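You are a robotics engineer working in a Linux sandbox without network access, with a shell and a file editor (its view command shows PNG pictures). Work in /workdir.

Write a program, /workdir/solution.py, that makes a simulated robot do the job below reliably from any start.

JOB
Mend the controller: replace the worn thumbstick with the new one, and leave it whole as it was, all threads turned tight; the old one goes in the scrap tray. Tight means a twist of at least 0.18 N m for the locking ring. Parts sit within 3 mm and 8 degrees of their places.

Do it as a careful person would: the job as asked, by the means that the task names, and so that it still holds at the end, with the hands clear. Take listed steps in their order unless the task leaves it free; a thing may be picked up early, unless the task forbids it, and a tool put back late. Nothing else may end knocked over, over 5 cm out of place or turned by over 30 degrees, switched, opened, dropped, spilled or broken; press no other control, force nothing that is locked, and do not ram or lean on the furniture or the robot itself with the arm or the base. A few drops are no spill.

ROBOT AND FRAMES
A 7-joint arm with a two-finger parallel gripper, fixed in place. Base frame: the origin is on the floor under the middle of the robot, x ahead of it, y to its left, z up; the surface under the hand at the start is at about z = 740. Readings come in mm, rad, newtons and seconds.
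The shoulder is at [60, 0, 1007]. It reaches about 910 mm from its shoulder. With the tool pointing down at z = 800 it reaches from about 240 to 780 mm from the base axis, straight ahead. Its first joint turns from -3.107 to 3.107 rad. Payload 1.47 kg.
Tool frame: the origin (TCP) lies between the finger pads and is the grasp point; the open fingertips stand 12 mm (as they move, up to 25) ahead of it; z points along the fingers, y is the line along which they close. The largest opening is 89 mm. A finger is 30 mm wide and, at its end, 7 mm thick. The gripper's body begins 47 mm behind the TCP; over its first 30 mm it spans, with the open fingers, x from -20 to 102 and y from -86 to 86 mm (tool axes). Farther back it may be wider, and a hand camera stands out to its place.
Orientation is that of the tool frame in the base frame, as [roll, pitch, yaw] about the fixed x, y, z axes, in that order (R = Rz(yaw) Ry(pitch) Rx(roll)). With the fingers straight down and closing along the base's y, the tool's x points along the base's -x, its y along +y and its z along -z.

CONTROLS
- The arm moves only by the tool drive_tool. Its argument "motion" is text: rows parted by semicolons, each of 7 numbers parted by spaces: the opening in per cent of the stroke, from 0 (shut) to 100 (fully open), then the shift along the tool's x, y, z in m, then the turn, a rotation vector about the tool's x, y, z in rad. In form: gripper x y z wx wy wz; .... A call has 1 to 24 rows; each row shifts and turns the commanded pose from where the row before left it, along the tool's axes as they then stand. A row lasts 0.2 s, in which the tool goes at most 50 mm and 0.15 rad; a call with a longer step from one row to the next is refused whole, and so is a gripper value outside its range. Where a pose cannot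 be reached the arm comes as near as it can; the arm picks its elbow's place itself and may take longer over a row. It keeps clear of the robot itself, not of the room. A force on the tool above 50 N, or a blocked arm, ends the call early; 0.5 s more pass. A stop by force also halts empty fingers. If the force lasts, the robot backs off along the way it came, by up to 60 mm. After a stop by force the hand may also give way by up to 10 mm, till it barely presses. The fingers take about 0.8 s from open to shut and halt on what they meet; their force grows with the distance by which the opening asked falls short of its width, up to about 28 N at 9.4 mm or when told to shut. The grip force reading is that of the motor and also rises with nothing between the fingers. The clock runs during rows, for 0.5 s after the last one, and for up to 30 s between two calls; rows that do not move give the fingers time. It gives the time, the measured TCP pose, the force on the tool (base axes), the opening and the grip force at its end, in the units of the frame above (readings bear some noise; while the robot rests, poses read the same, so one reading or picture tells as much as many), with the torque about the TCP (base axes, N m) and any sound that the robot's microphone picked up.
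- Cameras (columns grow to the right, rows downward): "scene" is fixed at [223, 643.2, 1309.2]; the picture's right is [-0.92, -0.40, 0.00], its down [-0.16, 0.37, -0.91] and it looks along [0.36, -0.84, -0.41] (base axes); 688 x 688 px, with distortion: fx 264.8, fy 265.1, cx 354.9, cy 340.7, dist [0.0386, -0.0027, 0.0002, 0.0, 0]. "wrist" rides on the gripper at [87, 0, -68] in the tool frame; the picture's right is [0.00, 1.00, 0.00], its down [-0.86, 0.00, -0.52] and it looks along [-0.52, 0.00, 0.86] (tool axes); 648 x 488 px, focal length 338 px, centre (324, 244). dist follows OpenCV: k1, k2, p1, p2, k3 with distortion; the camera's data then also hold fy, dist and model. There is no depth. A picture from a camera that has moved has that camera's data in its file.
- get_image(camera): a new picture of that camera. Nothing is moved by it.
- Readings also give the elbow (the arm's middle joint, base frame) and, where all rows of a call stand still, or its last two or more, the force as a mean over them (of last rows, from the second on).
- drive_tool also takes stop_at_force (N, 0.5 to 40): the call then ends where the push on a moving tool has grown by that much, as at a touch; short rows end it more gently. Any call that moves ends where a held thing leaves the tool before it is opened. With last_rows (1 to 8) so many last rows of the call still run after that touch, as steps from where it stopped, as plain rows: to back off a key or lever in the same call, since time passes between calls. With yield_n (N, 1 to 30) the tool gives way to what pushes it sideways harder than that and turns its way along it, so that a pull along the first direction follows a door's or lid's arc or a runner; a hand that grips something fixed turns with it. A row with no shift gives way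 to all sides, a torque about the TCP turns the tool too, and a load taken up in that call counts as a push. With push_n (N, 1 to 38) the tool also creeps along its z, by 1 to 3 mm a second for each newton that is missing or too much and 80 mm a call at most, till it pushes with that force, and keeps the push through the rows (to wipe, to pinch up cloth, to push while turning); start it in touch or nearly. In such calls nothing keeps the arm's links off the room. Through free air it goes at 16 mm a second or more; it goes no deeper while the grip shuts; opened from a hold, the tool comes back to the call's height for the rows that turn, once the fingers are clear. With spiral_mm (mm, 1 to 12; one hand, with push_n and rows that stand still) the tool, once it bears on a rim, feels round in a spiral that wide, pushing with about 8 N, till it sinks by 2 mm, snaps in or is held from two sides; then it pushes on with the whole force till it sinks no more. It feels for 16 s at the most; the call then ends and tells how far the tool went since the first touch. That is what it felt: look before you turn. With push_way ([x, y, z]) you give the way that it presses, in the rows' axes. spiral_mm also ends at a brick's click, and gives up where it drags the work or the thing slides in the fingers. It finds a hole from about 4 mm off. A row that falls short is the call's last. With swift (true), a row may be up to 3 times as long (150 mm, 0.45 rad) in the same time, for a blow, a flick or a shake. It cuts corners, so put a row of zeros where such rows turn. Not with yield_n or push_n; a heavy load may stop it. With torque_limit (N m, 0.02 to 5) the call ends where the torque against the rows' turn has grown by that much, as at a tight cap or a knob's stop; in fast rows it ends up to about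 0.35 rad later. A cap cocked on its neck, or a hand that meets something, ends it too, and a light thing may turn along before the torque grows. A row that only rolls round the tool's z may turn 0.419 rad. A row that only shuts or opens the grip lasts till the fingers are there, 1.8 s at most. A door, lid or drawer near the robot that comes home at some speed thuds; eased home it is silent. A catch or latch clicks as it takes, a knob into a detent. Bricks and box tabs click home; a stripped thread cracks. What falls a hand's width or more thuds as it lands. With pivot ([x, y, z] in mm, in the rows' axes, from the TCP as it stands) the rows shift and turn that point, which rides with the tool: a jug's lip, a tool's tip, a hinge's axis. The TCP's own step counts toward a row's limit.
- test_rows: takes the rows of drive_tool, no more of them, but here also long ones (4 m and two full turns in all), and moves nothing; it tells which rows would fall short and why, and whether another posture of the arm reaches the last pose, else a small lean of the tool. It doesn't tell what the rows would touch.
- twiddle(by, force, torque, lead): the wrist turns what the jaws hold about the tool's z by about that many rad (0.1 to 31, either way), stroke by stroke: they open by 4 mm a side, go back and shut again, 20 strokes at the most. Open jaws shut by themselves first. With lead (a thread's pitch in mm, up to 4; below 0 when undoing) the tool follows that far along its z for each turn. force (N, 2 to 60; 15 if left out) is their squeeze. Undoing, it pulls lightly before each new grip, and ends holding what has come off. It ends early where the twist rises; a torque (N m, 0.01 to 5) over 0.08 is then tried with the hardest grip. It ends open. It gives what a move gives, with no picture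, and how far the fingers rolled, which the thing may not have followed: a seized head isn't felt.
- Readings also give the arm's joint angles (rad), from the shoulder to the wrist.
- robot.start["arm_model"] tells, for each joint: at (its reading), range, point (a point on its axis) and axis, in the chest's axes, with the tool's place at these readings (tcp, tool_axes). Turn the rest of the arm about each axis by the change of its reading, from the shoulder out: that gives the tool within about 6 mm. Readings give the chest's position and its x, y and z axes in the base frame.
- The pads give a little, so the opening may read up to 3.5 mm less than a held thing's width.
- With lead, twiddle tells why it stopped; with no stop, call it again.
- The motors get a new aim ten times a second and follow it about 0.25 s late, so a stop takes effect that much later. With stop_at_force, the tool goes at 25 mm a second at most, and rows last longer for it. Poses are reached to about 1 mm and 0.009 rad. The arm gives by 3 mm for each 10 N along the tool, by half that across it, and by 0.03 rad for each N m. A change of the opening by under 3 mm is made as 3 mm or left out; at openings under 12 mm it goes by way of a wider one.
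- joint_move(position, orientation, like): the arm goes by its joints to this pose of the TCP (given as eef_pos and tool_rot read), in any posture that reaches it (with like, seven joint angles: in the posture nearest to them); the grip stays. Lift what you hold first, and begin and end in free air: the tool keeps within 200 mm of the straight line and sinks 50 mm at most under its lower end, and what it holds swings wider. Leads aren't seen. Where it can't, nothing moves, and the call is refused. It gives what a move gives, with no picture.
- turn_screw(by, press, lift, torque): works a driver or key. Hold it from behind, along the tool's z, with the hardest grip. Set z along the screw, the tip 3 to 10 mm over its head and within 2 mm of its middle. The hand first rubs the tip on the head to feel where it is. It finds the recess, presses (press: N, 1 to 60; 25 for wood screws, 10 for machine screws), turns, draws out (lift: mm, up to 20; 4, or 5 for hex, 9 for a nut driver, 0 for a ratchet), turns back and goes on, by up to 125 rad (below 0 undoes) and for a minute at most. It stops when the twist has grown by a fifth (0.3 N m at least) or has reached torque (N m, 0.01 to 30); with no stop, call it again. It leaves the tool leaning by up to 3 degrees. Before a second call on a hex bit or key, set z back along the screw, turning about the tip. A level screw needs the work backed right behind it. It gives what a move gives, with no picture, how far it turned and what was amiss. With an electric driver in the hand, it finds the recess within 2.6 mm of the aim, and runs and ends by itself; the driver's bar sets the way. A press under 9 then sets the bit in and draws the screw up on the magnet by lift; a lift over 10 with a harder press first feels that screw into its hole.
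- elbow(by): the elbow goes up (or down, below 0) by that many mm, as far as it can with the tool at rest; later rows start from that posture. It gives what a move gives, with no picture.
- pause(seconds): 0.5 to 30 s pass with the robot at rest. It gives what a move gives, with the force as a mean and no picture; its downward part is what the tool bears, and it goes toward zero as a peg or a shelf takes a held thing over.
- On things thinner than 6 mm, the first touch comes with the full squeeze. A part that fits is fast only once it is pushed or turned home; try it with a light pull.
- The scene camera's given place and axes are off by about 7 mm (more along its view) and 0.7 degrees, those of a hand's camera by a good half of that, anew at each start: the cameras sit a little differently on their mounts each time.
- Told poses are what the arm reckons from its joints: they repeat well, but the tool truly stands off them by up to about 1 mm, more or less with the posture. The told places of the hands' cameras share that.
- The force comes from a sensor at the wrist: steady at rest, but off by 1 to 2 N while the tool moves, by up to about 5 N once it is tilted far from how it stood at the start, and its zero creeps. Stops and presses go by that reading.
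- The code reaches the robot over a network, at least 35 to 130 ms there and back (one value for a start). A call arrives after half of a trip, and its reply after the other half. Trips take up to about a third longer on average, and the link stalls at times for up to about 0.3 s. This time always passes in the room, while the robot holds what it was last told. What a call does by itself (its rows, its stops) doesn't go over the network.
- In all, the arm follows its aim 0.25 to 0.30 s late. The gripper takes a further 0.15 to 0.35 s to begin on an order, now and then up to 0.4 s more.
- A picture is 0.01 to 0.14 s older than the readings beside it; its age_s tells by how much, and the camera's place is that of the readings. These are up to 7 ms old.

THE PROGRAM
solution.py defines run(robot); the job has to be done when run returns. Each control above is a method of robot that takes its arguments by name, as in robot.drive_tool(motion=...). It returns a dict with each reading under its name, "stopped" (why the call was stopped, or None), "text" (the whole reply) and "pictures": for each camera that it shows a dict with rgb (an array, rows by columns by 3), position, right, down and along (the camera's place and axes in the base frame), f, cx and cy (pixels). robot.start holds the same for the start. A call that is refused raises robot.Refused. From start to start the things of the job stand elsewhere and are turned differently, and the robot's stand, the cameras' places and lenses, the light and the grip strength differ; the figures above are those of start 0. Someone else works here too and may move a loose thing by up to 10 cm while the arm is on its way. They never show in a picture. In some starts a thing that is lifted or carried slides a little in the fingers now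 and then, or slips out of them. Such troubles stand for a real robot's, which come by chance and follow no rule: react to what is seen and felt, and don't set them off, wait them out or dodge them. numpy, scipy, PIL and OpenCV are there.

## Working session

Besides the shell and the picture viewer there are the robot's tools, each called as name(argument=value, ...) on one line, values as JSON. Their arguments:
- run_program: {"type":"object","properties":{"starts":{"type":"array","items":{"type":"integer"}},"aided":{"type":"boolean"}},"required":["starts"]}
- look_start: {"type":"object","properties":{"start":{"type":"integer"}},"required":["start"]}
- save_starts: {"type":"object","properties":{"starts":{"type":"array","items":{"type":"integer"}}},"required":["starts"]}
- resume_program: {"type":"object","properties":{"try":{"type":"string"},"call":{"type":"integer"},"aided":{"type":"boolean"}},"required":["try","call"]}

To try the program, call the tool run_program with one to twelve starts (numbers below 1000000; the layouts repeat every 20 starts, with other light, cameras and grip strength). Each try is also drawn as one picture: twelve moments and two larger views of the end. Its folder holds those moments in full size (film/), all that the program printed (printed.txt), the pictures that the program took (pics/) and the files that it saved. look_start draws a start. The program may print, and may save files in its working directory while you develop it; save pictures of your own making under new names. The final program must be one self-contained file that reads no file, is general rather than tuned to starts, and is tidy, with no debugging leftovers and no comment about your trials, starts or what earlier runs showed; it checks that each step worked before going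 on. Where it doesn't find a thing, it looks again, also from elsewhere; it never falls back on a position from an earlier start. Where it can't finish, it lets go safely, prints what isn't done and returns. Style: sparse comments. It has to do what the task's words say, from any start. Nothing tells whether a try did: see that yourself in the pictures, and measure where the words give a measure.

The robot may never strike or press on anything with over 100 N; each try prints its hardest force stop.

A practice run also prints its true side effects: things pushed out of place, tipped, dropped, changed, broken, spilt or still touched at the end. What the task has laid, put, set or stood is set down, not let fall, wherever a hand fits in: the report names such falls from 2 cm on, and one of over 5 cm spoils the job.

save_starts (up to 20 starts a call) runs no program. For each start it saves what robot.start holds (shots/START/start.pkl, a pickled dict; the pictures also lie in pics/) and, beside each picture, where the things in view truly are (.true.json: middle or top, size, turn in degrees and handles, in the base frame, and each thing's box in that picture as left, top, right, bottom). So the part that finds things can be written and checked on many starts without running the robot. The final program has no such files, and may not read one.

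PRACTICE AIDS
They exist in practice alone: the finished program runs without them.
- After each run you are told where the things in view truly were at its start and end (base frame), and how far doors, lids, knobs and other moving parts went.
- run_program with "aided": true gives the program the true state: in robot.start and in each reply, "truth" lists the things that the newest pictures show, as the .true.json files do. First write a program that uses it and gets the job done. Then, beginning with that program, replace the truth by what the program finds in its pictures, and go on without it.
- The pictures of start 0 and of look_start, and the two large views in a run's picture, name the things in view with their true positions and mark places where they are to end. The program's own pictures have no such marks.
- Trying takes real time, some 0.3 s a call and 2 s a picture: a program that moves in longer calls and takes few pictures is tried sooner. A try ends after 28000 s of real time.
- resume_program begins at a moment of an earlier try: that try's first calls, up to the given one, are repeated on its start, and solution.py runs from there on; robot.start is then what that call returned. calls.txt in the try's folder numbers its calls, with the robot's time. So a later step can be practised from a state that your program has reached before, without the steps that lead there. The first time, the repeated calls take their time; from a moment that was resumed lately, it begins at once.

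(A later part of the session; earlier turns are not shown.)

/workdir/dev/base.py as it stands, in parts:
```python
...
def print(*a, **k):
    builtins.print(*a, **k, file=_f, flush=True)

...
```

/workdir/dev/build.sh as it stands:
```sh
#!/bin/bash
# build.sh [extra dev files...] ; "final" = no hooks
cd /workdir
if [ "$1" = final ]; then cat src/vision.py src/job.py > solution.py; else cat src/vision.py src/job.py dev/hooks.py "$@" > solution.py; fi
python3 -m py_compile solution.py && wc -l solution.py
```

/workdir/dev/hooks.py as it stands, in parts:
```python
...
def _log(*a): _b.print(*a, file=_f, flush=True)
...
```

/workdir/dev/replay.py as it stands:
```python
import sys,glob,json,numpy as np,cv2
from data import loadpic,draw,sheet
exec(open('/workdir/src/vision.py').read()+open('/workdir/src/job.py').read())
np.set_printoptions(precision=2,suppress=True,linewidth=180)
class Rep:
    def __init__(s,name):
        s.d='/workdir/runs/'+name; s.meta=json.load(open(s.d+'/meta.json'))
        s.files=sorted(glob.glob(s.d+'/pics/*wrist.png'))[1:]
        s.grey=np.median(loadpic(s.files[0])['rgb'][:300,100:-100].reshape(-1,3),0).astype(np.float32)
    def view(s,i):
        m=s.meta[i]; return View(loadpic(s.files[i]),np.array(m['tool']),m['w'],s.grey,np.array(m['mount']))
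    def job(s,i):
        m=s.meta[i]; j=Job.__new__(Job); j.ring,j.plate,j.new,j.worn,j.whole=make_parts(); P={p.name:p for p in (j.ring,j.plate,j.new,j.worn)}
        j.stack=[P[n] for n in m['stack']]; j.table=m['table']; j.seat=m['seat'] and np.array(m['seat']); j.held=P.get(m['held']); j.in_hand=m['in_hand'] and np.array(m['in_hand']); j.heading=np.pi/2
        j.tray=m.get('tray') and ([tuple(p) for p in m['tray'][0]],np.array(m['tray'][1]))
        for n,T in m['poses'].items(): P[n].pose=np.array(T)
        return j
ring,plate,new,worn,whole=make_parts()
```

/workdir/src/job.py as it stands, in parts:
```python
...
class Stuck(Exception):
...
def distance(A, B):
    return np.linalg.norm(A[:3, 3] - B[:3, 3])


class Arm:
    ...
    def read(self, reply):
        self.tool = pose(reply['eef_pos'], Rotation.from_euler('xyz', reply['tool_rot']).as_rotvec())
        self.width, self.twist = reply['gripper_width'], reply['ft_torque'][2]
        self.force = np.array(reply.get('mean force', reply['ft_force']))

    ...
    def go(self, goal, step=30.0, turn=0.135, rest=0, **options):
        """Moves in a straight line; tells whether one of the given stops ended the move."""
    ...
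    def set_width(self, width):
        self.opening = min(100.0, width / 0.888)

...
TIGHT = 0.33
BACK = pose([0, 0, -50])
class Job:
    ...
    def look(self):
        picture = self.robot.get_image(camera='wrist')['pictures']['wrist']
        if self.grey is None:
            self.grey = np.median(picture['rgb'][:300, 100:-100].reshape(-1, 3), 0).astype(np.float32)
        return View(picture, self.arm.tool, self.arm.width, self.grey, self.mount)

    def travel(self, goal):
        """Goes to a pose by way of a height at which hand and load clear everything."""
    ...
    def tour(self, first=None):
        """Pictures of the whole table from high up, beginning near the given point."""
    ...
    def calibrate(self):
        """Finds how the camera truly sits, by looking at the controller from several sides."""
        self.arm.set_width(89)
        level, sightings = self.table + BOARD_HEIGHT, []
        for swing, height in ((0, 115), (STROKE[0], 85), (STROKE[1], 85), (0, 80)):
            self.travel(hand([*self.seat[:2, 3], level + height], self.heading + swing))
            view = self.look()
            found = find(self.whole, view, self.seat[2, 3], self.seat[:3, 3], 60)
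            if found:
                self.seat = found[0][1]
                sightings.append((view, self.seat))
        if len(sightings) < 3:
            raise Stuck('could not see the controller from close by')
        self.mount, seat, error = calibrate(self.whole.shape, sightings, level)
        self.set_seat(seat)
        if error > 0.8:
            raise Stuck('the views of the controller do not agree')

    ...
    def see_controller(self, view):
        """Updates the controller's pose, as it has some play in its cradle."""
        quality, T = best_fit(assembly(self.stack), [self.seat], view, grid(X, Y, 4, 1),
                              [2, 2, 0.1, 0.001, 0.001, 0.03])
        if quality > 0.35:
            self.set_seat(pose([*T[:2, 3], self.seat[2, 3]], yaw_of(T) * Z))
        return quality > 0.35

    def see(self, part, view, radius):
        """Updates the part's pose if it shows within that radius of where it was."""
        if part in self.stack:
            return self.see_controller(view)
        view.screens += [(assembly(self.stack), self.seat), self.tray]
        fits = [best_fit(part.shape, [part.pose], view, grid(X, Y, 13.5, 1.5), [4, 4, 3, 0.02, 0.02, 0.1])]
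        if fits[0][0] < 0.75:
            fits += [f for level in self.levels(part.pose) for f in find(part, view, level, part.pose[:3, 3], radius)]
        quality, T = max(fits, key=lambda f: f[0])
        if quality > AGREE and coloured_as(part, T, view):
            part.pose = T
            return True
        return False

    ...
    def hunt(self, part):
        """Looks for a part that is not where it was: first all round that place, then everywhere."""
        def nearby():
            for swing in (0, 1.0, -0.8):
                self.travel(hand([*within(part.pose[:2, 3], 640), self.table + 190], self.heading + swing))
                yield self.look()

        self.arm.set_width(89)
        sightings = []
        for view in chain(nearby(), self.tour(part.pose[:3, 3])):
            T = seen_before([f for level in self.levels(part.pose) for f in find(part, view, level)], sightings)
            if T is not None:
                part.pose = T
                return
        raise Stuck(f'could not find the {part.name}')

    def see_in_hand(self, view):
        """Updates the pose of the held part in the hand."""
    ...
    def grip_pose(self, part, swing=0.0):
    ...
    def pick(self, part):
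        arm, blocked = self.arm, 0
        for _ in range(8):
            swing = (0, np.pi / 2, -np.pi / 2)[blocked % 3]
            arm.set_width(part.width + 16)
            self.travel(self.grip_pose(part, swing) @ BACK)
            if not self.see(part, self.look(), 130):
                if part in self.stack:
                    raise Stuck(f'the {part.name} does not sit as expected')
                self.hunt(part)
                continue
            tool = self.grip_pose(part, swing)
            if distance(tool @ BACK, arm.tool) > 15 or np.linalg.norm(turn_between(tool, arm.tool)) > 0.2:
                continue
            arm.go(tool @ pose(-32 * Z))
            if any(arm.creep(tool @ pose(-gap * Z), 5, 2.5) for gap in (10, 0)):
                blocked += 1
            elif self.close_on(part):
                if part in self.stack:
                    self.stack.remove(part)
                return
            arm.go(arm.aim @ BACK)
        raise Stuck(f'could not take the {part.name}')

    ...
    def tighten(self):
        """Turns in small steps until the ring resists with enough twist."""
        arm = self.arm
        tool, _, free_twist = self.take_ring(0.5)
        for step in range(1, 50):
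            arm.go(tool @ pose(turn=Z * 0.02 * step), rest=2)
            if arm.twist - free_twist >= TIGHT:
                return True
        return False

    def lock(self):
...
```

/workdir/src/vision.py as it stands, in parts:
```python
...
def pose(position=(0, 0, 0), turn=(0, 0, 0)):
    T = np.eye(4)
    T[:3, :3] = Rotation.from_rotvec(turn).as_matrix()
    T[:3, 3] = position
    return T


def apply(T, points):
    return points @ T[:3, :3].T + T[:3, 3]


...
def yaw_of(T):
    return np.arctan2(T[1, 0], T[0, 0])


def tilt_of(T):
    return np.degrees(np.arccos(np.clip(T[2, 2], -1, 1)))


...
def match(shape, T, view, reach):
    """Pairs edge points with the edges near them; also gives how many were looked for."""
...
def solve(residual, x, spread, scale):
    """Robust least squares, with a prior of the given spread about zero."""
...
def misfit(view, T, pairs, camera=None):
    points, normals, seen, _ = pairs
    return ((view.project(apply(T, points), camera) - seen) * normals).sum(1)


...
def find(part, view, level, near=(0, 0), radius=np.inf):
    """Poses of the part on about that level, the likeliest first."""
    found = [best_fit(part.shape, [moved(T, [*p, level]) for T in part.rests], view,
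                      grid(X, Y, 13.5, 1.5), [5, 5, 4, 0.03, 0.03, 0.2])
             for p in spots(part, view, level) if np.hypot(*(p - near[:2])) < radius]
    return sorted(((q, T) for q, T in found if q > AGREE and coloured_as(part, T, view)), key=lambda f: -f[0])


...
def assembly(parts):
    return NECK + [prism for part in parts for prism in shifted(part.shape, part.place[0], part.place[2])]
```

```bash
cd /workdir && grep -E '^[A-Z!]|see|= |hold|calib|touch_t|seated' runs/021_start15/log.txt | sed 's/array//g' | cut -c1-135 | grep -vE '^  see (face|worn)' | head -60; echo; sed -n 205,229p runs/021_start10/log.txt | grep -v ' pic '| sed 's/array//g' | cut -c1-150; echo;  sed -n 172,196p runs/021_start13/log.txt | grep -v ' pic '| sed 's/array//g' | cut -c1-150
```

```text
  touch_table  [] 740.0999999999999
  calibrate  [1.0, 0.93, 0.95, 0.96] ('[624.2 200.7 770.1] y1.1 t0.0', ([-3.28,  1.58, -6.04]), 'ERR [-0.8  0.7  0.1] yaw 1.1 tilt 0.0/
UNSCREW
  hold locking ring  [] (([-0.2, -0. , -0.1]), 'ERR [ 0.2 -0.1  0.3] yaw 0.0 tilt 0.0/0')
PARK locking ring
  see_in_hand True [0.99] (([ 0.4, -1.3,  0.6]), ([0.1, 0.2]), 'ERR [-0.7 -0.  -0.6] yaw 0.0 tilt 0.3/0')
  see locking ring True [0.94] ('[519.   76.5 740.5] y-69.0 t0.3', 'ERR [-0.9  0.5  0.7] yaw 0.0 tilt 0.3/0')
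 = park True
PICK face plate
  see_controller True [0.76] ('[623.3 201.4 770.1] y2.4 t0.0', [586.0, 200.0, 763.0], -88.0)
  see_controller True [0.81] ('[623.1 201.9 770.1] y2.2 t0.0', [586.0, 200.0, 763.0], -88.0)
  hold face plate  [] (([-0.4,  0. ,  0.2]), 'ERR [ 0.3  0.9 -0.9] yaw 0.2 tilt 0.0/0')
PARK face plate
  see_in_hand True [0.94] (([-1.1, -1.1, -0.4]), ([-0.9, -0.8]), 'ERR [-0.7  0.1  0.4] yaw -0.3 tilt 0.6/0')
 = park True
PICK worn thumbstick
  see_controller True [0.56] ('[623.7 201.5 770.1] y2.1 t0.0', [586.0, 200.0, 763.0], -88.0)
  see_controller True [0.72] ('[623.2 201.5 770.1] y2.3 t0.0', [586.0, 200.0, 763.0], -88.0)
  hold worn thumbstick  [] (([0.7, 0. , 0. ]), 'ERR [-0.8  0.7  0.1] yaw 0.3 tilt 0.0/1')
SCRAP worn thumbstick
 = scrap True
PICK new thumbstick
  see new thumbstick True [0.99] ('[524.6 411.2 741.5] y10.6 t0.4', 'ERR [-0.4 -0.9 -2.9] yaw 0.6 tilt 0.4/0')
  see new thumbstick True [1.0] ('[524.4 411.6 743.1] y10.5 t0.5', 'ERR [-0.6 -0.6 -1.3] yaw 0.5 tilt 0.5/0')
  hold new thumbstick  [] (([ 1.7,  0. , -3. ]), 'ERR [-0.8  0.3 -0.3] yaw 0.5 tilt 0.5/0')
INSERT new thumbstick
  see_in_hand True [0.91] (([ 1.7, -1. , -2.8]), ([-1.1,  0.1]), 'ERR [-1.3  0.3 -0.7] yaw 0.4 tilt 1.2/0')
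  see_controller True [0.72] ('[622.4 202.5 770.1] y2.6 t0.0', [586.0, 200.0, 763.0], -89.0)
  see_in_hand True [0.81] (([ 1.4, -0.7, -2.9]), ([-1.9,  0.1]), 'ERR [-0.6  0.6 -0.6] yaw 0.5 tilt 0.6/1')
FEEL_IN
 = feel_in False
  see_in_hand True [0.85] (([ 1.3, -0.9, -2.8]), ([-2.5,  0.1]), 'ERR [-1.4  0.5 -0.1] yaw 0.8 tilt 0.6/2')
FEEL_IN
 = feel_in True
  is_seated new thumbstick True [0.9] ('[ 0.6 -2.1 -1.3] y0.2 t0.6', 'ERR [-1.  -0.3 -1.2] yaw 1.7 tilt 0.6/0')
 = insert True
PICK face plate
  hold face plate  [] (([-0.3,  0. ,  0.4]), 'ERR [-0.6  1.3  0.1] yaw 1.1 tilt 0.8/0')
INSERT face plate
  see_in_hand True [0.73, 0.74] (([-0.6, -0.9,  0.2]), ([-0.4, -1. ]), 'ERR [-0.8  0.1  0.3] yaw 0.8 tilt 1.2/0')
  see_controller True [0.56] ('[622.4 201.1 770.1] y2.6 t0.0', [586.0, 200.0, 763.0], -89.0)
  see_in_hand True [0.89] (([-0.6, -1. ,  0.2]), ([-0.5, -1.3]), 'ERR [-0.6  0.3  0.2] yaw 0.4 tilt 0.3/1')
FEEL_IN
 = feel_in True
  is_seated face plate True [0.78] ('[ 1.3 -0.5  0.1] y0.5 t0.7', 'ERR [-0.3  0.7  0.2] yaw 1.1 tilt 0.7/0')
 = insert True
PICK locking ring
  see locking ring True [0.92] ('[519.1  76.6 739.9] y-69.0 t0.6', 'ERR [-0.9  0.6  0.1] yaw 0.0 tilt 0.6/0')
  see locking ring True [0.92] ('[519.2  77.8 741.1] y-63.5 t0.3', 'ERR [-0.8  1.8  1.3] yaw 0.0 tilt 0.3/0')
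  hold locking ring  [] (([ 0. ,  0. , -0.8]), 'ERR [0.4 0.7 0.3] yaw 0.0 tilt 0.3/0')
INSERT locking ring
  see_in_hand True [0.79] (([ 0.2, -1.1, -0.5]), ([0. , 0.3]), 'ERR [-1.1  0.6 -0.3] yaw 0.0 tilt 0.2/0')
  see_controller True [0.78] ('[622.5 201.1 770.1] y3.0 t0.0', [586.0, 200.0, 763.0], -89.0)
  see_in_hand True [0.94] (([-0.1, -0.3, -0.9]), ([-0.2,  0.1]), 'ERR [-1.  -0.  -0.3] yaw 0.0 tilt 0.7/1')
FEEL_IN
 = feel_in False
  see_in_hand True [0.93] (([-0.2, -0.6, -1. ]), ([-0.2,  0.1]), 'ERR [-0.5  0.2 -0.2] yaw 0.0 tilt 0.3/0')
FEEL_IN
 = feel_in True
  is_seated locking ring True [0.99] ('[1.1 0.2 0.1] y0.0 t0.8', 'ERR [-0.5  1.3  0.4] yaw 0.0 tilt 0.8/0')

  hold locking ring  [] (([-0. ,  0. , -0.2]), 'ERR [ 0.4 -1.3  0.5] yaw 0.0 tilt 0.3/0')
INSERT locking ring
   #150 t250 [526.5, 231.7, 852.9] [3.135, -0.005, 1.565] e [-1.6 -0.8  0.6] F [-0.1, 0.2, -0.1] T [-0.03, -0.02, 0.02] w 55.8 
   #151 t252 [624.3, 64.1, 853.9] [3.135, -0.005, 1.565] e [-0.2  0.3 -0.4] F [-0.3, 0.3, -0.4] T [-0.03, -0.04, 0.01] w 55.8 
  see_in_hand True [0.81] (([-0.2, -0.3, -0.4]), ([0. , 0.5]), 'ERR [ 0.2 -1.   1. ] yaw 0.0 tilt 0.3/0')
  see_controller True [0.81] ('[625.3  99.1 770.3] y0.1 t0.0', [586.0, 100.0, 763.0], -90.0)
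   #153 t253 [625.2, 99.1, 852.6] [3.126, -0.004, 1.566] e [-0.2 -0.2  0.3] F [0.0, 0.2, -0.4] T [-0.02, 0.0, 0.02] w 55.8 
   #154 t254 [625.1, 99.0, 820.4] [3.126, -0.005, 1.566] e [-0.4 -0.3 -0. ] F [-0.4, 0.4, 0.1] T [-0.05, -0.05, 0.03] w 55.8 
  see_in_hand True [0.99] (([-0.1,  0.1, -4.7]), ([-0.8,  0.3]), 'ERR [ 0.4 -1.   0.8] yaw 0.0 tilt 1.3/1')
PARK locking ring
   #156 t256 [624.6, 99.4, 852.4] [3.128, -0.005, 1.566] e [-0.9  0.1  0.1] F [-0.2, -0.1, -0.5] T [0.02, -0.03, 0.03] w 55.8 
   #157 t257 [526.7, 231.8, 852.0] [3.138, 0.009, 1.564] e [-1.  -0.8 -0.3] F [-0.1, 0.2, -0.1] T [-0.02, -0.01, 0.02] w 55.8 
   #158 t258 [527.3, 232.4, 795.5] [3.138, 0.009, 1.564] e [-0.4 -0.2  0.3] F [-0.2, 0.3, 0.3] T [-0.04, -0.04, 0.02] w 55.8 
  see_in_hand True [0.98] (([-0.1, -0.1, -4.7]), ([-0.5,  0.3]), 'ERR [ 0.3 -0.8  1. ] yaw 0.0 tilt 0.1/0')
   #160 t259 [527.7, 232.5, 782.6] [3.138, 0.009, 1.564] e [-0.3 -0.1  0.4] F [-0.3, 0.5, -0.1] T [-0.08, -0.06, 0.02] w 55.8 
   #161 t263 [528.1, 232.7, 762.3] [3.138, 0.009, 1.564] e [ 0.1  0.1 15.1] F [-0.3, -0.1, 0.7] T [0.0, -0.02, 0.03] w 55.8 stop_at_force=3.0 STOP sto
   #162 t264 [528.1, 232.7, 762.3] [3.138, 0.009, 1.564] e [0. 0. 0.] F [-0.15, 0.13, 0.14] T [-0.01, -0.04, 0.03] w 69.8 
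   #163 t266 [527.7, 232.9, 812.2] [3.138, 0.007, 1.564] e [-0.2 -0.3 -0.1] F [-0.1, 0.1, -0.5] T [-0.02, 0.01, 0.02] w 69.8 
  see locking ring True [0.96] ('[528.2 232.3 740.4] y-66.9 t0.6', 'ERR [ 1.2 -0.7  0.6] yaw 0.0 tilt 0.6/0')
 = park True
 = insert False

   #129 t222 [503.6, 274.9, 821.9] [3.138, 0.002, -3.11] e [0.6 0.1 0.3] F [0.1, 0.5, 0.2] T [-0.08, 0.01, 0.01] w 58.1 
  see face plate True [0.9] ('[502.6 274.8 740.6] y1.6 t0.2', 'ERR [ 0.6 -0.2  0.6] yaw -0.4 tilt 0.2/0')
   #131 t223 [502.7, 275.2, 804.3] [3.136, 0.002, -3.108] e [0.1 0.3 0.7] F [0.1, 0.4, 0.0] T [-0.07, 0.02, 0.0] w 58.1 
   #132 t225 [502.7, 275.1, 781.3] [3.138, 0.002, -3.1] e [ 0.1  0.2 -0.3] F [0.2, 0.3, -0.1] T [-0.05, 0.02, 0.01] w 58.1 stop_at_force=5 
   #133 t227 [503.0, 274.4, 771.4] [-3.138, -0.003, -3.108] e [ 0.4 -0.4 -0.2] F [0.2, 0.4, 0.2] T [-0.06, 0.03, 0.01] w 58.1 stop_at_force=5 
  see face plate True [0.85] ('[502.4 274.5 740.4] y1.7 t0.2', 'ERR [ 0.4 -0.6  0.4] yaw -0.3 tilt 0.2/0')
   #135 t229 [502.8, 274.4, 771.5] [-3.138, -0.003, -3.108] e [ 0.2 -0.4 -0.1] F [0.17, 0.41, 0.07] T [-0.06, 0.01, 0.01] w 42.3 
  hold face plate  [] (([0.2, 0. , 0.1]), 'ERR [ 0.5 -0.7  0.3] yaw -0.3 tilt 0.2/0')
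INSERT face plate
PARK face plate
   #136 t230 [502.1, 275.2, 852.4] [-3.138, -0.005, -3.108] e [-0.5  0.4  0.1] F [0.1, 0.4, -0.2] T [-0.07, 0.02, 0.01] w 42.3 
   #137 t231 [560.0, 281.9, 852.0] [-3.136, 0.004, 2.683] e [-0.7  0.2 -0.3] F [0.1, 0.5, -0.2] T [-0.09, 0.02, 0.02] w 42.3 
   #138 t232 [560.4, 281.5, 806.6] [-3.138, 0.002, 2.679] e [-0.3 -0.1 -0.1] F [-0.1, 0.9, -0.2] T [-0.11, 0.01, 0.0] w 42.3 
  see_in_hand True [0.82] (([ 0.2, -0.1,  0.1]), ([ 0.4, -0.4]), 'ERR [-0.8  0.4  0.5] yaw -0.5 tilt 0.5/0')
   #140 t233 [561.5, 281.2, 794.1] [-3.14, -0.002, 2.676] e [ 0.7 -0.5  0.5] F [0.2, 0.4, -0.1] T [-0.07, 0.03, 0.01] w 42.3 
   #141 t238 [561.0, 281.7, 771.6] [-3.139, -0.004, 2.685] e [ 0.2 -0.  13. ] F [0.0, 0.5, 0.2] T [-0.09, 0.01, 0.01] w 42.3 stop_at_force=3.0 STOP st
   #142 t239 [561.0, 281.7, 771.6] [-3.139, -0.004, 2.685] e [0. 0. 0.] F [0.16, 0.47, 0.17] T [-0.08, 0.04, 0.01] w 56.7 
   #143 t240 [561.1, 281.8, 821.2] [-3.14, -0.01, 2.684] e [-0.1  0.1 -0.4] F [0.1, 0.4, 0.0] T [-0.07, 0.02, 0.0] w 56.7 
  see face plate True [0.9] ('[561.3 281.9 740.2] y-27.0 t0.6', 'ERR [ 0.3 -0.2  0.2] yaw 0.0 tilt 0.6/0')
 = park True
 = insert False
```

```bash
cd /workdir && sed -n 158,171p runs/021_start13/log.txt | cut -c1-170; grep -l dist runs/02*/pics/00[0-3]_wrist.json | wc -l; cat runs/021_start15/pics/003_wrist.json; echo; cd dev; export OMP_NUM_THREADS=1 OPENBLAS_NUM_THREADS=1 && cat > t6.py <<'E'
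from replay import *
import os,pickle
def cal(shape,sightings,level,tilt,fsd=0,rounds=1,lsd=0.01):
    x0, y0 = np.mean([T[:2, 3] for _, T in sightings], 0)
    start = pose([x0, y0, level], [0, 0, yaw_of(sightings[-1][1])])
    spread = np.array([5, 5, 8, 0.007, 0.007, 0.007, 10, 10, lsd, tilt,tilt,0.1])
    pairs = [match(shape, T, view, 2) for view, T in sightings]
    def unpack(v): return pose(v[:3], v[3:6]), start @ pose(v[6:9], v[9:12])
    def residual(v):
        mount, T = unpack(v)
        return np.concatenate([misfit(view, T, p, view.told @ mount) for (view, _), p in zip(sightings, pairs)])
    x = np.zeros(12)
    for scale in (100, 5, 1): x = solve(residual, x, spread, scale)
    return (*unpack(x * spread), np.median(abs(residual(x * spread))))
res={}
for d in sorted(glob.glob('../runs/02[01]_start*')):
    R=Rep(os.path.basename(d)); M=R.meta
    idx=[i for i,m in enumerate(M) if np.allclose(m['mount'],np.eye(4))][-4:]
    S=[]
    for i in idx:
        v=R.view(i); T=np.array(M[i]['seat']); S.append((v,find(whole,v,T[2,3],T[:3,3],60)[0][1]))
    level=M[idx[-1]]['table']+30; line=d[-11:]
    hs=[i for i,m in enumerate(M) if m['held'] in('locking ring',)][:1]
    i13=[i for i,m in enumerate(M) if m['stack']==['worn thumbstick'] and not m['held']][-1]
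    ib=[i for i,m in enumerate(M) if m['stack']==[] and m['held']=='new thumbstick' and m['tool'][2][3]>850][:1]
    if not ib: continue
    for name,kw in (('base',dict(tilt=1e-5)),('tilt',dict(tilt=0.01))):
        mount,T,e=cal(whole.shape,S,level,**kw)
        def V(i):
            v=R.view(i); v.camera=v.told@mount; return v
        j=R.job(hs[0]); v=V(hs[0]); j.see_in_hand(v); yy=apply(j.in_hand,6*Z)[1]
        j=R.job(i13); j.see_controller(V(i13)); a=j.seat[:2,3]
        j=R.job(ib[0]); v=V(ib[0]); j.see_in_hand(v); j.see_controller(v); b=j.seat[:2,3]
        line+=' | e%.2f y%5.1f d%s tilt %.2f rot%s'%(e,yy,np.round(b-a,1),tilt_of(T),np.round(1000*Rotation.from_matrix(mount[:3,:3]).as_rotvec()).astype(int)); res.setdefault(name,[]).append([yy,*(b-a)])
    print(line)
for k,r in res.items(): print(k,np.mean(r,0),np.std(r,0))
E
python3 t6.py
```

```text
   #117 t205 [561.6, 283.2, 821.9] [-3.138, 0.003, 1.597] e [0.7 0.5 0.6] F [0.3, 0.4, 0.0] T [-0.08, 0.03, 0.01] w 58.1 
   #118 pic 21
  see face plate True [0.93] ('[560.8 282.8 740.3] y0.7 t0.5', 'ERR [ 0.8 -0.2  0.3] yaw -0.3 tilt 0.5/0')
   #119 t206 [561.1, 283.2, 804.0] [-3.14, 0.002, 1.588] e [0.4 0.4 0.6] F [0.4, 0.4, 0.4] T [-0.07, 0.04, 0.01] w 58.1 
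   #120 t208 [560.1, 283.1, 780.3] [-3.14, 0.002, 1.597] e [-0.7  0.3 -1.1] F [0.0, 0.1, 0.0] T [-0.02, 0.01, 0.01] w 58.1 stop_at_force=5 
   #121 t210 [560.4, 282.5, 775.6] [-3.138, 0.002, 1.597] e [-0.4 -0.3  4.2] F [0.0, 0.4, 0.1] T [-0.07, 0.0, 0.0] w 58.1 stop_at_force=5 STOP stopped in row 4: touche
   #122 t211 [560.7, 281.8, 826.2] [-3.141, -0.004, 1.597] e [ 0.1 -0.8  0.6] F [0.0, 0.3, 0.0] T [-0.06, 0.0, 0.0] w 58.1 
   #123 t212 [560.7, 282.4, 853.1] [-3.141, -0.004, 1.597] e [ 0.1 -0.2  0.8] F [-0.1, 0.2, 0.1] T [-0.04, -0.02, 0.01] w 58.1 
   #124 t215 [561.4, 282.4, 852.7] [3.138, 0.002, -3.12] e [ 0.6 -0.4  0.4] F [-0.1, 0.3, -0.1] T [-0.04, -0.01, 0.01] w 58.1 
   #125 t216 [561.0, 282.4, 822.4] [3.138, 0.002, -3.122] e [ 0.3 -0.4  1. ] F [0.3, 0.1, 0.3] T [-0.04, 0.04, 0.02] w 58.1 
   #126 pic 22
  see face plate True [0.0, 1.0, 0.46, 0.0, 0.0, 0.29, 0.38, 0.34] ('[503.  274.8 740.5] y1.7 t0.1', 'ERR [ 1.  -0.2  0.5] yaw -0.3 tilt 0.1/0')
   #127 t220 [560.8, 282.1, 853.2] [3.137, 0.002, -3.122] e [ 0.1 -0.7  0.9] F [0.2, 0.4, -0.2] T [-0.07, 0.03, 0.01] w 58.1 
   #128 t221 [503.0, 274.5, 853.2] [3.136, 0.005, -3.109] e [-0.  -0.3  0.9] F [0.3, 0.0, 0.2] T [-0.03, 0.06, 0.01] w 58.1 
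0
{"position": [362.0, 464.9, 1097.9], "right": [0.7319, 0.6814, -0.0007], "down": [0.5838, -0.6265, 0.5163], "along": [0.3514, -0.3783, -0.8564], "f": 338.2, "cx": 324.0, "cy": 244.0, "age_s": 0.107}
/020_start1 | e0.24 y -0.1 d[0.1 0.2] tilt 0.00 rot[-9  8 -1] | e0.22 y -0.2 d[0.2 0.2] tilt 0.60 rot[-10  11  -1]
020_start12 | e0.24 y -0.8 d[-0.3 -0.1] tilt 0.00 rot[-7  6  1] | e0.23 y -0.8 d[-0.3 -0.1] tilt 0.46 rot[-9  7  2]
020_start17 | e0.34 y  1.1 d[-0.8  0.2] tilt 0.00 rot[ 12 -11  -3] | e0.32 y  1.3 d[-0.9  0.3] tilt 0.92 rot[ 15 -14  -4]
020_start19 | e0.19 y -0.3 d[-0.5 -0.1] tilt 0.00 rot[ 0 -2  2] | e0.19 y -0.3 d[-0.5 -0.1] tilt 0.15 rot[-1 -2  3]
/020_start2 | e0.20 y -0.6 d[ 0.4 -0.2] tilt 0.00 rot[-6  1 17] | e0.21 y -0.6 d[ 0.4 -0.2] tilt 0.21 rot[-6  3 17]
020_start25 | e0.24 y -0.0 d[-0.3 -0.1] tilt 0.00 rot[ 4  1 -1] | e0.24 y -0.0 d[-0.3 -0.1] tilt 0.23 rot[ 3  2 -1]
/020_start3 | e0.24 y -0.4 d[-0.5 -0.1] tilt 0.00 rot[-4  0 -1] | e0.23 y -0.4 d[-0.5 -0.2] tilt 0.22 rot[-4 -2 -1]
/020_start4 | e0.33 y -0.6 d[-0.7  1.2] tilt 0.00 rot[15 -3 -1] | e0.32 y -0.7 d[-0.8  1.3] tilt 0.47 rot[18 -2 -2]
/020_start6 | e0.25 y -0.5 d[ 0.4 -0. ] tilt 0.00 rot[-6 10 -4] | e0.23 y -0.6 d[ 0.5 -0.1] tilt 0.43 rot[-6 11 -2]
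/020_start7 | e0.25 y -0.5 d[-0.5 -0.2] tilt 0.00 rot[ -4   8 -10] | e0.24 y -0.5 d[-0.5 -0.3] tilt 0.35 rot[ -5   7 -10]
/020_start9 | e0.24 y -0.5 d[0.  0.4] tilt 0.00 rot[17  4  1] | e0.21 y -0.6 d[0.1 0.4] tilt 0.38 rot[19  5  1]
/021_start1 | e0.23 y  0.4 d[0.2 0.1] tilt 0.00 rot[-6  0  0] | e0.22 y  0.3 d[0.2 0.1] tilt 0.37 rot[-5  1  0]
021_start10 | e0.22 y  0.0 d[ 0.7 -0.1] tilt 0.00 rot[  1 -11  -5] | e0.22 y -0.0 d[ 0.7 -0.1] tilt 0.21 rot[ 1 -9 -6]
021_start11 | e0.26 y  0.6 d[ 0.1 -0.1] tilt 0.00 rot[-5  1  0] | e0.25 y  0.6 d[ 0.1 -0.2] tilt 0.30 rot[-6  2  0]
021_start13 | e0.20 y -0.2 d[ 0.2 -0.5] tilt 0.00 rot[ 3 -1  6] | e0.20 y -0.2 d[ 0.2 -0.5] tilt 0.19 rot[3 0 6]
021_start14 | e0.25 y -0.1 d[-0.4 -0. ] tilt 0.00 rot[ 3 -1  3] | e0.24 y -0.1 d[-0.4 -0. ] tilt 0.25 rot[ 4 -1  3]
021_start15 | e0.24 y -1.3 d[-0.8  0.9] tilt 0.00 rot[-4  4 -7] | e0.23 y -1.4 d[-0.8  0.9] tilt 0.26 rot[-5  5 -7]
021_start16 | e0.22 y -0.8 d[0.1 0.1] tilt 0.00 rot[-6 -2  5] | e0.23 y -0.8 d[0.1 0.1] tilt 0.13 rot[-6 -2  5]
021_start18 | e0.20 y -0.4 d[-0.5  0.2] tilt 0.00 rot[ 5 -1 -2] | e0.19 y -0.5 d[-0.4  0.2] tilt 0.27 rot[ 4  0 -2]
021_start19 | e0.20 y  0.0 d[-0.6  0.4] tilt 0.00 rot[4 3 1] | e0.20 y -0.0 d[-0.6  0.4] tilt 0.21 rot[4 4 1]
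/021_start2 | e0.17 y -0.0 d[ 0.8 -0.7] tilt 0.00 rot[-6  8  5] | e0.16 y -0.1 d[ 0.8 -0.7] tilt 0.23 rot[-5 10  5]
/021_start5 | e0.21 y  0.2 d[-1.2  0. ] tilt 0.00 rot[  5  -9 -13] | e0.20 y  0.2 d[-1.2  0. ] tilt 0.29 rot[  5 -10 -13]
/021_start8 | e0.22 y -0.5 d[-0.2 -0.6] tilt 0.00 rot[-2 -6  4] | e0.21 y -0.5 d[-0.3 -0.5] tilt 0.16 rot[-2 -6  3]
base [-0.24 -0.19  0.04] [0.51 0.49 0.41]
tilt [-0.26 -0.18  0.05] [0.53 0.51 0.43]
```

```bash
cd /workdir && python3 - <<'E'
s=open('src/job.py').read()
def rep(t,a,b):
    assert t.count(a)==1,a
    return t.replace(a,b)
s=rep(s,'''            swing = (0, np.pi / 2, -np.pi / 2)[blocked % 3]
            arm.set_width(part.width + 16)
            self.travel(self.grip_pose(part, swing) @ BACK)
            if not self.see(part, self.look(), 130):
                if part in self.stack:
                    raise Stuck(f'the {part.name} does not sit as expected')
                self.hunt(part)
                continue
''','''            swing, before = (0, 0, np.pi / 2, -np.pi / 2)[blocked % 4], part.pose
            arm.set_width(part.width + 16)
            self.travel(self.grip_pose(part, swing) @ BACK)
            if not self.see(part, self.look(), 130):
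                self.hunt(part)
            if distance(part.pose, before) > 15:
                blocked = 0
                continue
''')
s=rep(s,'''        for _ in range(8):
            swing, before''','''        for _ in range(10):
            swing, before''')
s=rep(s,'''        self.arm.set_width(89)
        sightings = []
        for view in chain(nearby(), self.tour(part.pose[:3, 3])):
''','''        self.arm.set_width(89)
        if part in self.stack:
            return self.calibrate()
        sightings = []
        for view in chain(nearby(), self.tour(part.pose[:3, 3])):
            view.screens += [(assembly(self.stack), self.seat), self.tray]
''')
s=rep(s,'''        if part in self.stack:
            return self.calibrate()
        sightings = []
        for view in chain(nearby(), self.tour(part.pose[:3, 3])):
''','''        sightings = []
        for view in chain(nearby(), self.tour(part.pose[:3, 3])):
            if part in self.stack:
                if self.see_controller(view):
                    return
                continue
''')
s=rep(s,'''        for step in range(1, 50):
            arm.go(tool @ pose(turn=Z * 0.02 * step), rest=2)
            if arm.twist - free_twist >= TIGHT:
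                return True
        return False
''','''        twists = []
        while len(twists) < 45 and max(twists, default=0) < TIGHT:
            arm.go(tool @ pose(turn=Z * 0.02 * (len(twists) + 1)), rest=2)
            twists.append(arm.twist - free_twist)
        return max(twists) > 0.75 * TIGHT
''')
open('src/job.py','w').write(s)
E
cat > dev/x_drop.py <<'E'
_rng = [None]; _plan = {}; _carried = [0.0]; _count = {}
_hold = Job.hold
def _hold2(s, part):
    _hold(s, part)
    if _rng[0] is None:
        r = _rng[0] = np.random.default_rng(int(s.robot.start['pictures']['wrist']['rgb'].sum()) + SEED)
        for group in PLANS: _plan[group[r.integers(len(group))]] = r.uniform(30, 330)
        _log('PLAN', _plan)
    n = _count[part.name] = _count.get(part.name, 0) + 1
    _carried[0] = 0.0
    s.arm.trouble = _plan.pop((part.name, 'off' if part in s.stack else 'on'), None)
Job.hold = _hold2
_drive = Arm.drive
def _drive2(s, rows, **o):
    if s.holding and getattr(s, 'trouble', None) and not o:
        for k, row in enumerate(rows):
            _carried[0] += 1000 * np.linalg.norm(row[:3])
            if _carried[0] > s.trouble:
                s.trouble = None; w = min(100, (s.width + 8) / 0.888)
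                R = [(0, *r) for r in rows[:max(0, k - 1)]] + [(w, *r) for r in rows[max(0, k - 1):k + 1]] + [(w, 0, 0, 0, 0, 0, 0)] * 4 + [(0,) * 7] * 4
                s.read(s.robot.drive_tool(motion='; '.join(' '.join(f'{v:.4f}' for v in r) for r in R[-24:])))
                s.aim = s.tool; s.holding = False; _log('PROVOKED', s.tool[:3, 3])
                raise Dropped
    return _drive(s, rows, **o)
Arm.drive = _drive2
SEED = 0
PLANS = [[('locking ring', 'off'), ('face plate', 'off'), ('worn thumbstick', 'off')], [('locking ring', 'on'), ('face plate', 'on'), ('new thumbstick', 'on')]]
E
dev/build.sh dev/x_drop.py
```

```text
1162 solution.py
```

run_program(starts=[0,1,2,3,4,5,6,7,8,9,10,11], aided=true)

```text
start 0: the program ran to its end; ended at 330 s after 165 calls; force stops 0; side effects: none; picture: runs/022_start0/film.png
truly, at the start (base frame, mm): new thumbstick middle [528.0, 260.0, 759.0], turned -98.0 degrees; face plate middle [625.0, 150.0, 784.0], turned -90.0 degrees; locking ring middle [625.0, 150.0, 777.0], turned -90.0 degrees; worn thumbstick middle [630.0, 150.0, 785.0], turned -90.0 degrees; scrap tray top [625.0, -70.0, 744.0], turned -90.0 degrees; scrap tray middle [625.0, -70.0, 752.0], turned -90.0 degrees
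truly, at the end (base frame, mm): new thumbstick middle [644.0, 156.0, 781.0], turned -71.0 degrees; face plate middle [414.0, 151.0, 749.0], turned -88.0 degrees; locking ring middle [509.0, 21.0, 746.0], turned -39.0 degrees; worn thumbstick middle [625.0, -72.0, 759.0], turned -89.0 degrees; scrap tray top [625.0, -70.0, 744.0], turned -90.0 degrees; controller body middle [587.0, 149.0, 763.0], turned -89.0 degrees; spares tray middle [528.0, 260.0, 746.0], turned -104.0 degrees; scrap tray middle [625.0, -70.0, 752.0], turned -90.0 degrees; leaflet middle [859.0, 93.0, 873.0], turned -96.0 degrees
Stopped: could not take the new thumbstick. Not done: fit the new thumbstick; put the face plate back; screw the locking ring tight; leave the worn thumbstick in the scrap tray.

start 1: the program ran to its end; ended at 413 s after 232 calls; force stops 0; side effects: none; picture: runs/022_start1/film.png
truly, at the start (base frame, mm): new thumbstick middle [687.0, 368.0, 759.0], turned -49.0 degrees; face plate middle [675.0, 200.0, 784.0], turned -90.0 degrees; locking ring middle [675.0, 200.0, 777.0], turned -90.0 degrees; worn thumbstick middle [680.0, 200.0, 785.0], turned -90.0 degrees; scrap tray top [675.0, -20.0, 744.0], turned -90.0 degrees; controller body middle [637.0, 200.0, 763.0], turned -90.0 degrees; spares tray middle [687.0, 368.0, 746.0], turned -55.0 degrees
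truly, at the end (base frame, mm): new thumbstick middle [681.0, 200.0, 785.0], turned -92.0 degrees; face plate middle [676.0, 200.0, 784.0], turned -92.0 degrees; locking ring middle [675.0, 200.0, 777.0], turned -49.0 degrees; worn thumbstick middle [676.0, -21.0, 759.0], turned -89.0 degrees; scrap tray top [675.0, -20.0, 744.0], turned -90.0 degrees; scrap tray middle [675.0, -20.0, 752.0], turned -90.0 degrees; controller body middle [637.0, 201.0, 763.0], turned -91.0 degrees
The controller is mended.

start 2: the program ran to its end; ended at 384 s after 221 calls; force stops 0; side effects: none; picture: runs/022_start2/film.png
truly, at the start (base frame, mm): new thumbstick middle [614.0, 376.0, 759.0], turned -75.0 degrees; face plate middle [725.0, 200.0, 784.0], turned -90.0 degrees; locking ring middle [725.0, 200.0, 777.0], turned -90.0 degrees; worn thumbstick middle [730.0, 200.0, 785.0], turned -90.0 degrees; scrap tray top [725.0, -20.0, 744.0], turned -90.0 degrees; spares tray middle [614.0, 376.0, 746.0], turned -81.0 degrees; controller body middle [687.0, 200.0, 763.0], turned -90.0 degrees
truly, at the end (base frame, mm): new thumbstick middle [730.0, 199.0, 785.0], turned -92.0 degrees; face plate middle [724.0, 199.0, 784.0], turned -92.0 degrees; locking ring middle [725.0, 199.0, 777.0], turned -40.0 degrees; worn thumbstick middle [725.0, -21.0, 759.0], turned -74.0 degrees; scrap tray top [725.0, -20.0, 744.0], turned -90.0 degrees; scrap tray middle [725.0, -20.0, 752.0], turned -90.0 degrees; controller body middle [687.0, 201.0, 763.0], turned -92.0 degrees
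The controller is mended.

start 3: the program ran to its end; ended at 608 s after 369 calls; force stops 0; side effects: hc stick worn was dropped, not set down; picture: runs/022_start3/film.png
truly, at the start (base frame, mm): new thumbstick middle [561.0, 423.0, 759.0], turned -117.0 degrees; face plate middle [625.0, 200.0, 784.0], turned -90.0 degrees; locking ring middle [625.0, 200.0, 777.0], turned -90.0 degrees; worn thumbstick middle [630.0, 200.0, 785.0], turned -90.0 degrees; scrap tray top [625.0, -20.0, 744.0], turned -90.0 degrees; controller body middle [587.0, 200.0, 763.0], turned -90.0 degrees; spares tray middle [561.0, 423.0, 746.0], turned -123.0 degrees; scrap tray middle [625.0, -20.0, 752.0], turned -90.0 degrees; leaflet middle [815.0, 169.0, 873.0], turned -92.0 degrees
truly, at the end (base frame, mm): new thumbstick middle [629.0, 200.0, 785.0], turned -91.0 degrees; face plate middle [625.0, 200.0, 784.0], turned -90.0 degrees; locking ring middle [624.0, 199.0, 777.0], turned -48.0 degrees; worn thumbstick middle [636.0, 126.0, 749.0], turned 77.0 degrees; scrap tray top [625.0, -20.0, 744.0], turned -90.0 degrees; controller body middle [586.0, 200.0, 763.0], turned -91.0 degrees; scrap tray middle [625.0, -20.0, 752.0], turned -90.0 degrees; leaflet middle [815.0, 169.0, 873.0], turned -92.0 degrees; spares tray middle [554.0, 423.0, 746.0], turned -124.0 degrees
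Stopped: could not take the worn thumbstick. Not done: leave the worn thumbstick in the scrap tray.

start 4: the program ran to its end; ended at 397 s after 225 calls; force stops 0; side effects: none; picture: runs/022_start4/film.png
truly, at the start (base frame, mm): new thumbstick middle [715.0, 323.0, 759.0], turned -81.0 degrees; face plate middle [675.0, 150.0, 784.0], turned -90.0 degrees; locking ring middle [675.0, 150.0, 777.0], turned -90.0 degrees; worn thumbstick middle [680.0, 150.0, 785.0], turned -90.0 degrees; scrap tray top [675.0, -70.0, 744.0], turned -90.0 degrees
truly, at the end (base frame, mm): new thumbstick middle [679.0, 149.0, 785.0], turned -93.0 degrees; face plate middle [674.0, 149.0, 784.0], turned -94.0 degrees; locking ring middle [675.0, 149.0, 777.0], turned -49.0 degrees; worn thumbstick middle [667.0, -76.0, 759.0], turned -89.0 degrees; scrap tray top [668.0, -74.0, 744.0], turned -90.0 degrees; scrap tray middle [668.0, -74.0, 752.0], turned -90.0 degrees; controller body middle [637.0, 151.0, 763.0], turned -92.0 degrees
The controller is mended.

start 5: the program ran to its end; ended at 404 s after 232 calls; force stops 0; side effects: none; picture: runs/022_start5/film.png
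truly, at the start (base frame, mm): new thumbstick middle [601.0, 295.0, 759.0], turned -51.0 degrees; face plate middle [675.0, 150.0, 784.0], turned -90.0 degrees; locking ring middle [675.0, 150.0, 777.0], turned -90.0 degrees; worn thumbstick middle [680.0, 150.0, 785.0], turned -90.0 degrees; scrap tray top [675.0, -70.0, 744.0], turned -90.0 degrees; controller body middle [637.0, 150.0, 763.0], turned -90.0 degrees; scrap tray middle [675.0, -70.0, 752.0], turned -90.0 degrees; spares tray middle [601.0, 295.0, 746.0], turned -57.0 degrees
truly, at the end (base frame, mm): new thumbstick middle [679.0, 149.0, 785.0], turned -92.0 degrees; face plate middle [674.0, 150.0, 784.0], turned -91.0 degrees; locking ring middle [674.0, 149.0, 777.0], turned -44.0 degrees; worn thumbstick middle [675.0, -72.0, 759.0], turned -89.0 degrees; scrap tray top [675.0, -70.0, 744.0], turned -90.0 degrees; scrap tray middle [675.0, -70.0, 752.0], turned -90.0 degrees; controller body middle [636.0, 151.0, 763.0], turned -92.0 degrees
The controller is mended.

start 6: the program ran to its end; ended at 392 s after 218 calls; force stops 0; side effects: none; picture: runs/022_start6/film.png
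truly, at the start (base frame, mm): new thumbstick middle [606.0, 436.0, 759.0], turned -118.0 degrees; face plate middle [625.0, 200.0, 784.0], turned -90.0 degrees; locking ring middle [625.0, 200.0, 777.0], turned -90.0 degrees; worn thumbstick middle [630.0, 200.0, 785.0], turned -90.0 degrees; scrap tray top [625.0, -20.0, 744.0], turned -90.0 degrees; controller body middle [587.0, 200.0, 763.0], turned -90.0 degrees
truly, at the end (base frame, mm): new thumbstick middle [631.0, 199.0, 785.0], turned -92.0 degrees; face plate middle [626.0, 199.0, 784.0], turned -92.0 degrees; locking ring middle [625.0, 199.0, 777.0], turned -50.0 degrees; worn thumbstick middle [625.0, -21.0, 759.0], turned -89.0 degrees; scrap tray top [625.0, -20.0, 744.0], turned -90.0 degrees; scrap tray middle [625.0, -20.0, 752.0], turned -90.0 degrees; controller body middle [587.0, 201.0, 763.0], turned -92.0 degrees
The controller is mended.

start 7: the program ran to its end; ended at 520 s after 375 calls; force stops 0; side effects: hc shell was pushed out of place; picture: runs/022_start7/film.png
truly, at the start (base frame, mm): new thumbstick middle [653.0, 380.0, 759.0], turned -124.0 degrees; face plate middle [725.0, 150.0, 784.0], turned -90.0 degrees; locking ring middle [725.0, 150.0, 777.0], turned -90.0 degrees; worn thumbstick middle [730.0, 150.0, 785.0], turned -90.0 degrees; scrap tray top [725.0, -70.0, 744.0], turned -90.0 degrees
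truly, at the end (base frame, mm): new thumbstick middle [620.0, 17.0, 777.0], turned -89.0 degrees; face plate middle [615.0, 17.0, 776.0], turned -88.0 degrees; locking ring middle [615.0, 16.0, 773.0], turned -45.0 degrees; worn thumbstick middle [749.0, 4.0, 749.0], turned -112.0 degrees; scrap tray top [732.0, -71.0, 744.0], turned -90.0 degrees; controller body middle [577.0, 16.0, 755.0], turned -89.0 degrees; scrap tray middle [732.0, -71.0, 752.0], turned -90.0 degrees; leaflet middle [890.0, 130.0, 873.0], turned -88.0 degrees
Stopped: could not put the locking ring in its place. Not done: screw the locking ring tight; leave the worn thumbstick in the scrap tray.

start 8: the program ran to its end; ended at 967 s after 646 calls; force stops 0; side effects: none; picture: runs/022_start8/film.png
truly, at the start (base frame, mm): new thumbstick middle [606.0, 402.0, 759.0], turned -110.0 degrees; face plate middle [625.0, 200.0, 784.0], turned -90.0 degrees; locking ring middle [625.0, 200.0, 777.0], turned -90.0 degrees; worn thumbstick middle [630.0, 200.0, 785.0], turned -90.0 degrees; scrap tray top [625.0, -20.0, 744.0], turned -90.0 degrees; scrap tray middle [625.0, -20.0, 752.0], turned -90.0 degrees
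truly, at the end (base frame, mm): new thumbstick middle [405.0, 196.0, 755.0], turned -88.0 degrees; face plate middle [516.0, 75.0, 749.0], turned -87.0 degrees; locking ring middle [494.0, 336.0, 746.0], turned -41.0 degrees; worn thumbstick middle [625.0, -20.0, 759.0], turned -89.0 degrees; scrap tray top [625.0, -20.0, 744.0], turned -90.0 degrees; controller body middle [587.0, 200.0, 763.0], turned -89.0 degrees; spares tray middle [606.0, 402.0, 746.0], turned -116.0 degrees; leaflet middle [793.0, 269.0, 873.0], turned -96.0 degrees; scrap tray middle [625.0, -20.0, 752.0], turned -90.0 degrees
Stopped: could not put the new thumbstick in its place. Not done: fit the new thumbstick; put the face plate back; screw the locking ring tight; leave the worn thumbstick in the scrap tray.

start 9: the program ran to its end; ended at 532 s after 334 calls; force stops 0; side effects: none; picture: runs/022_start9/film.png
truly, at the start (base frame, mm): new thumbstick middle [569.0, 348.0, 759.0], turned -57.0 degrees; face plate middle [625.0, 100.0, 784.0], turned -90.0 degrees; locking ring middle [625.0, 100.0, 777.0], turned -90.0 degrees; worn thumbstick middle [630.0, 100.0, 785.0], turned -90.0 degrees; scrap tray top [625.0, -120.0, 744.0], turned -90.0 degrees; controller body middle [587.0, 100.0, 763.0], turned -90.0 degrees
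truly, at the end (base frame, mm): new thumbstick middle [630.0, 100.0, 785.0], turned -89.0 degrees; face plate middle [625.0, 101.0, 784.0], turned -89.0 degrees; locking ring middle [525.0, 248.0, 746.0], turned -12.0 degrees; worn thumbstick middle [624.0, -120.0, 759.0], turned -90.0 degrees; scrap tray top [625.0, -120.0, 744.0], turned -90.0 degrees; controller body middle [587.0, 100.0, 763.0], turned -89.0 degrees; spares tray middle [569.0, 348.0, 746.0], turned -63.0 degrees; leaflet middle [833.0, 71.0, 873.0], turned -100.0 degrees; scrap tray middle [625.0, -120.0, 752.0], turned -90.0 degrees
Stopped: could not put the locking ring in its place. Not done: screw the locking ring tight; leave the worn thumbstick in the scrap tray.

start 10: the program ran to its end; ended at 412 s after 262 calls; force stops 0; side effects: none; picture: runs/022_start10/film.png
truly, at the start (base frame, mm): new thumbstick middle [617.0, 335.0, 759.0], turned -74.0 degrees; face plate middle [625.0, 100.0, 784.0], turned -90.0 degrees; locking ring middle [625.0, 100.0, 777.0], turned -90.0 degrees; worn thumbstick middle [630.0, 100.0, 785.0], turned -90.0 degrees; scrap tray top [625.0, -120.0, 744.0], turned -90.0 degrees; spares tray middle [617.0, 335.0, 746.0], turned -80.0 degrees
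truly, at the end (base frame, mm): new thumbstick middle [630.0, 101.0, 785.0], turned -89.0 degrees; face plate middle [625.0, 101.0, 784.0], turned -89.0 degrees; locking ring middle [535.0, 251.0, 746.0], turned 166.0 degrees; worn thumbstick middle [626.0, -120.0, 759.0], turned -90.0 degrees; scrap tray top [625.0, -120.0, 744.0], turned -90.0 degrees; controller body middle [587.0, 100.0, 763.0], turned -89.0 degrees; spares tray middle [617.0, 335.0, 746.0], turned -80.0 degrees; scrap tray middle [625.0, -120.0, 752.0], turned -90.0 degrees; leaflet middle [869.0, 58.0, 873.0], turned -78.0 degrees
Stopped: could not put the locking ring in its place. Not done: screw the locking ring tight; leave the worn thumbstick in the scrap tray.

start 11: the program ran to its end; ended at 456 s after 339 calls; force stops 0; side effects: hc shell was pushed out of place; picture: runs/022_start11/film.png
truly, at the start (base frame, mm): new thumbstick middle [667.0, 364.0, 759.0], turned -121.0 degrees; face plate middle [725.0, 200.0, 784.0], turned -90.0 degrees; locking ring middle [725.0, 200.0, 777.0], turned -90.0 degrees; worn thumbstick middle [730.0, 200.0, 785.0], turned -90.0 degrees; scrap tray top [725.0, -20.0, 744.0], turned -90.0 degrees; controller body middle [687.0, 200.0, 763.0], turned -90.0 degrees; spares tray middle [667.0, 364.0, 746.0], turned -127.0 degrees
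truly, at the end (base frame, mm): new thumbstick middle [624.0, 60.0, 777.0], turned -89.0 degrees; face plate middle [619.0, 59.0, 776.0], turned -89.0 degrees; locking ring middle [619.0, 59.0, 773.0], turned -39.0 degrees; worn thumbstick middle [725.0, -23.0, 759.0], turned 2.0 degrees; scrap tray top [725.0, -20.0, 744.0], turned -90.0 degrees; controller body middle [581.0, 59.0, 755.0], turned -89.0 degrees; scrap tray middle [725.0, -20.0, 752.0], turned -90.0 degrees
Stopped: could not put the locking ring in its place. Not done: screw the locking ring tight; leave the worn thumbstick in the scrap tray.
```

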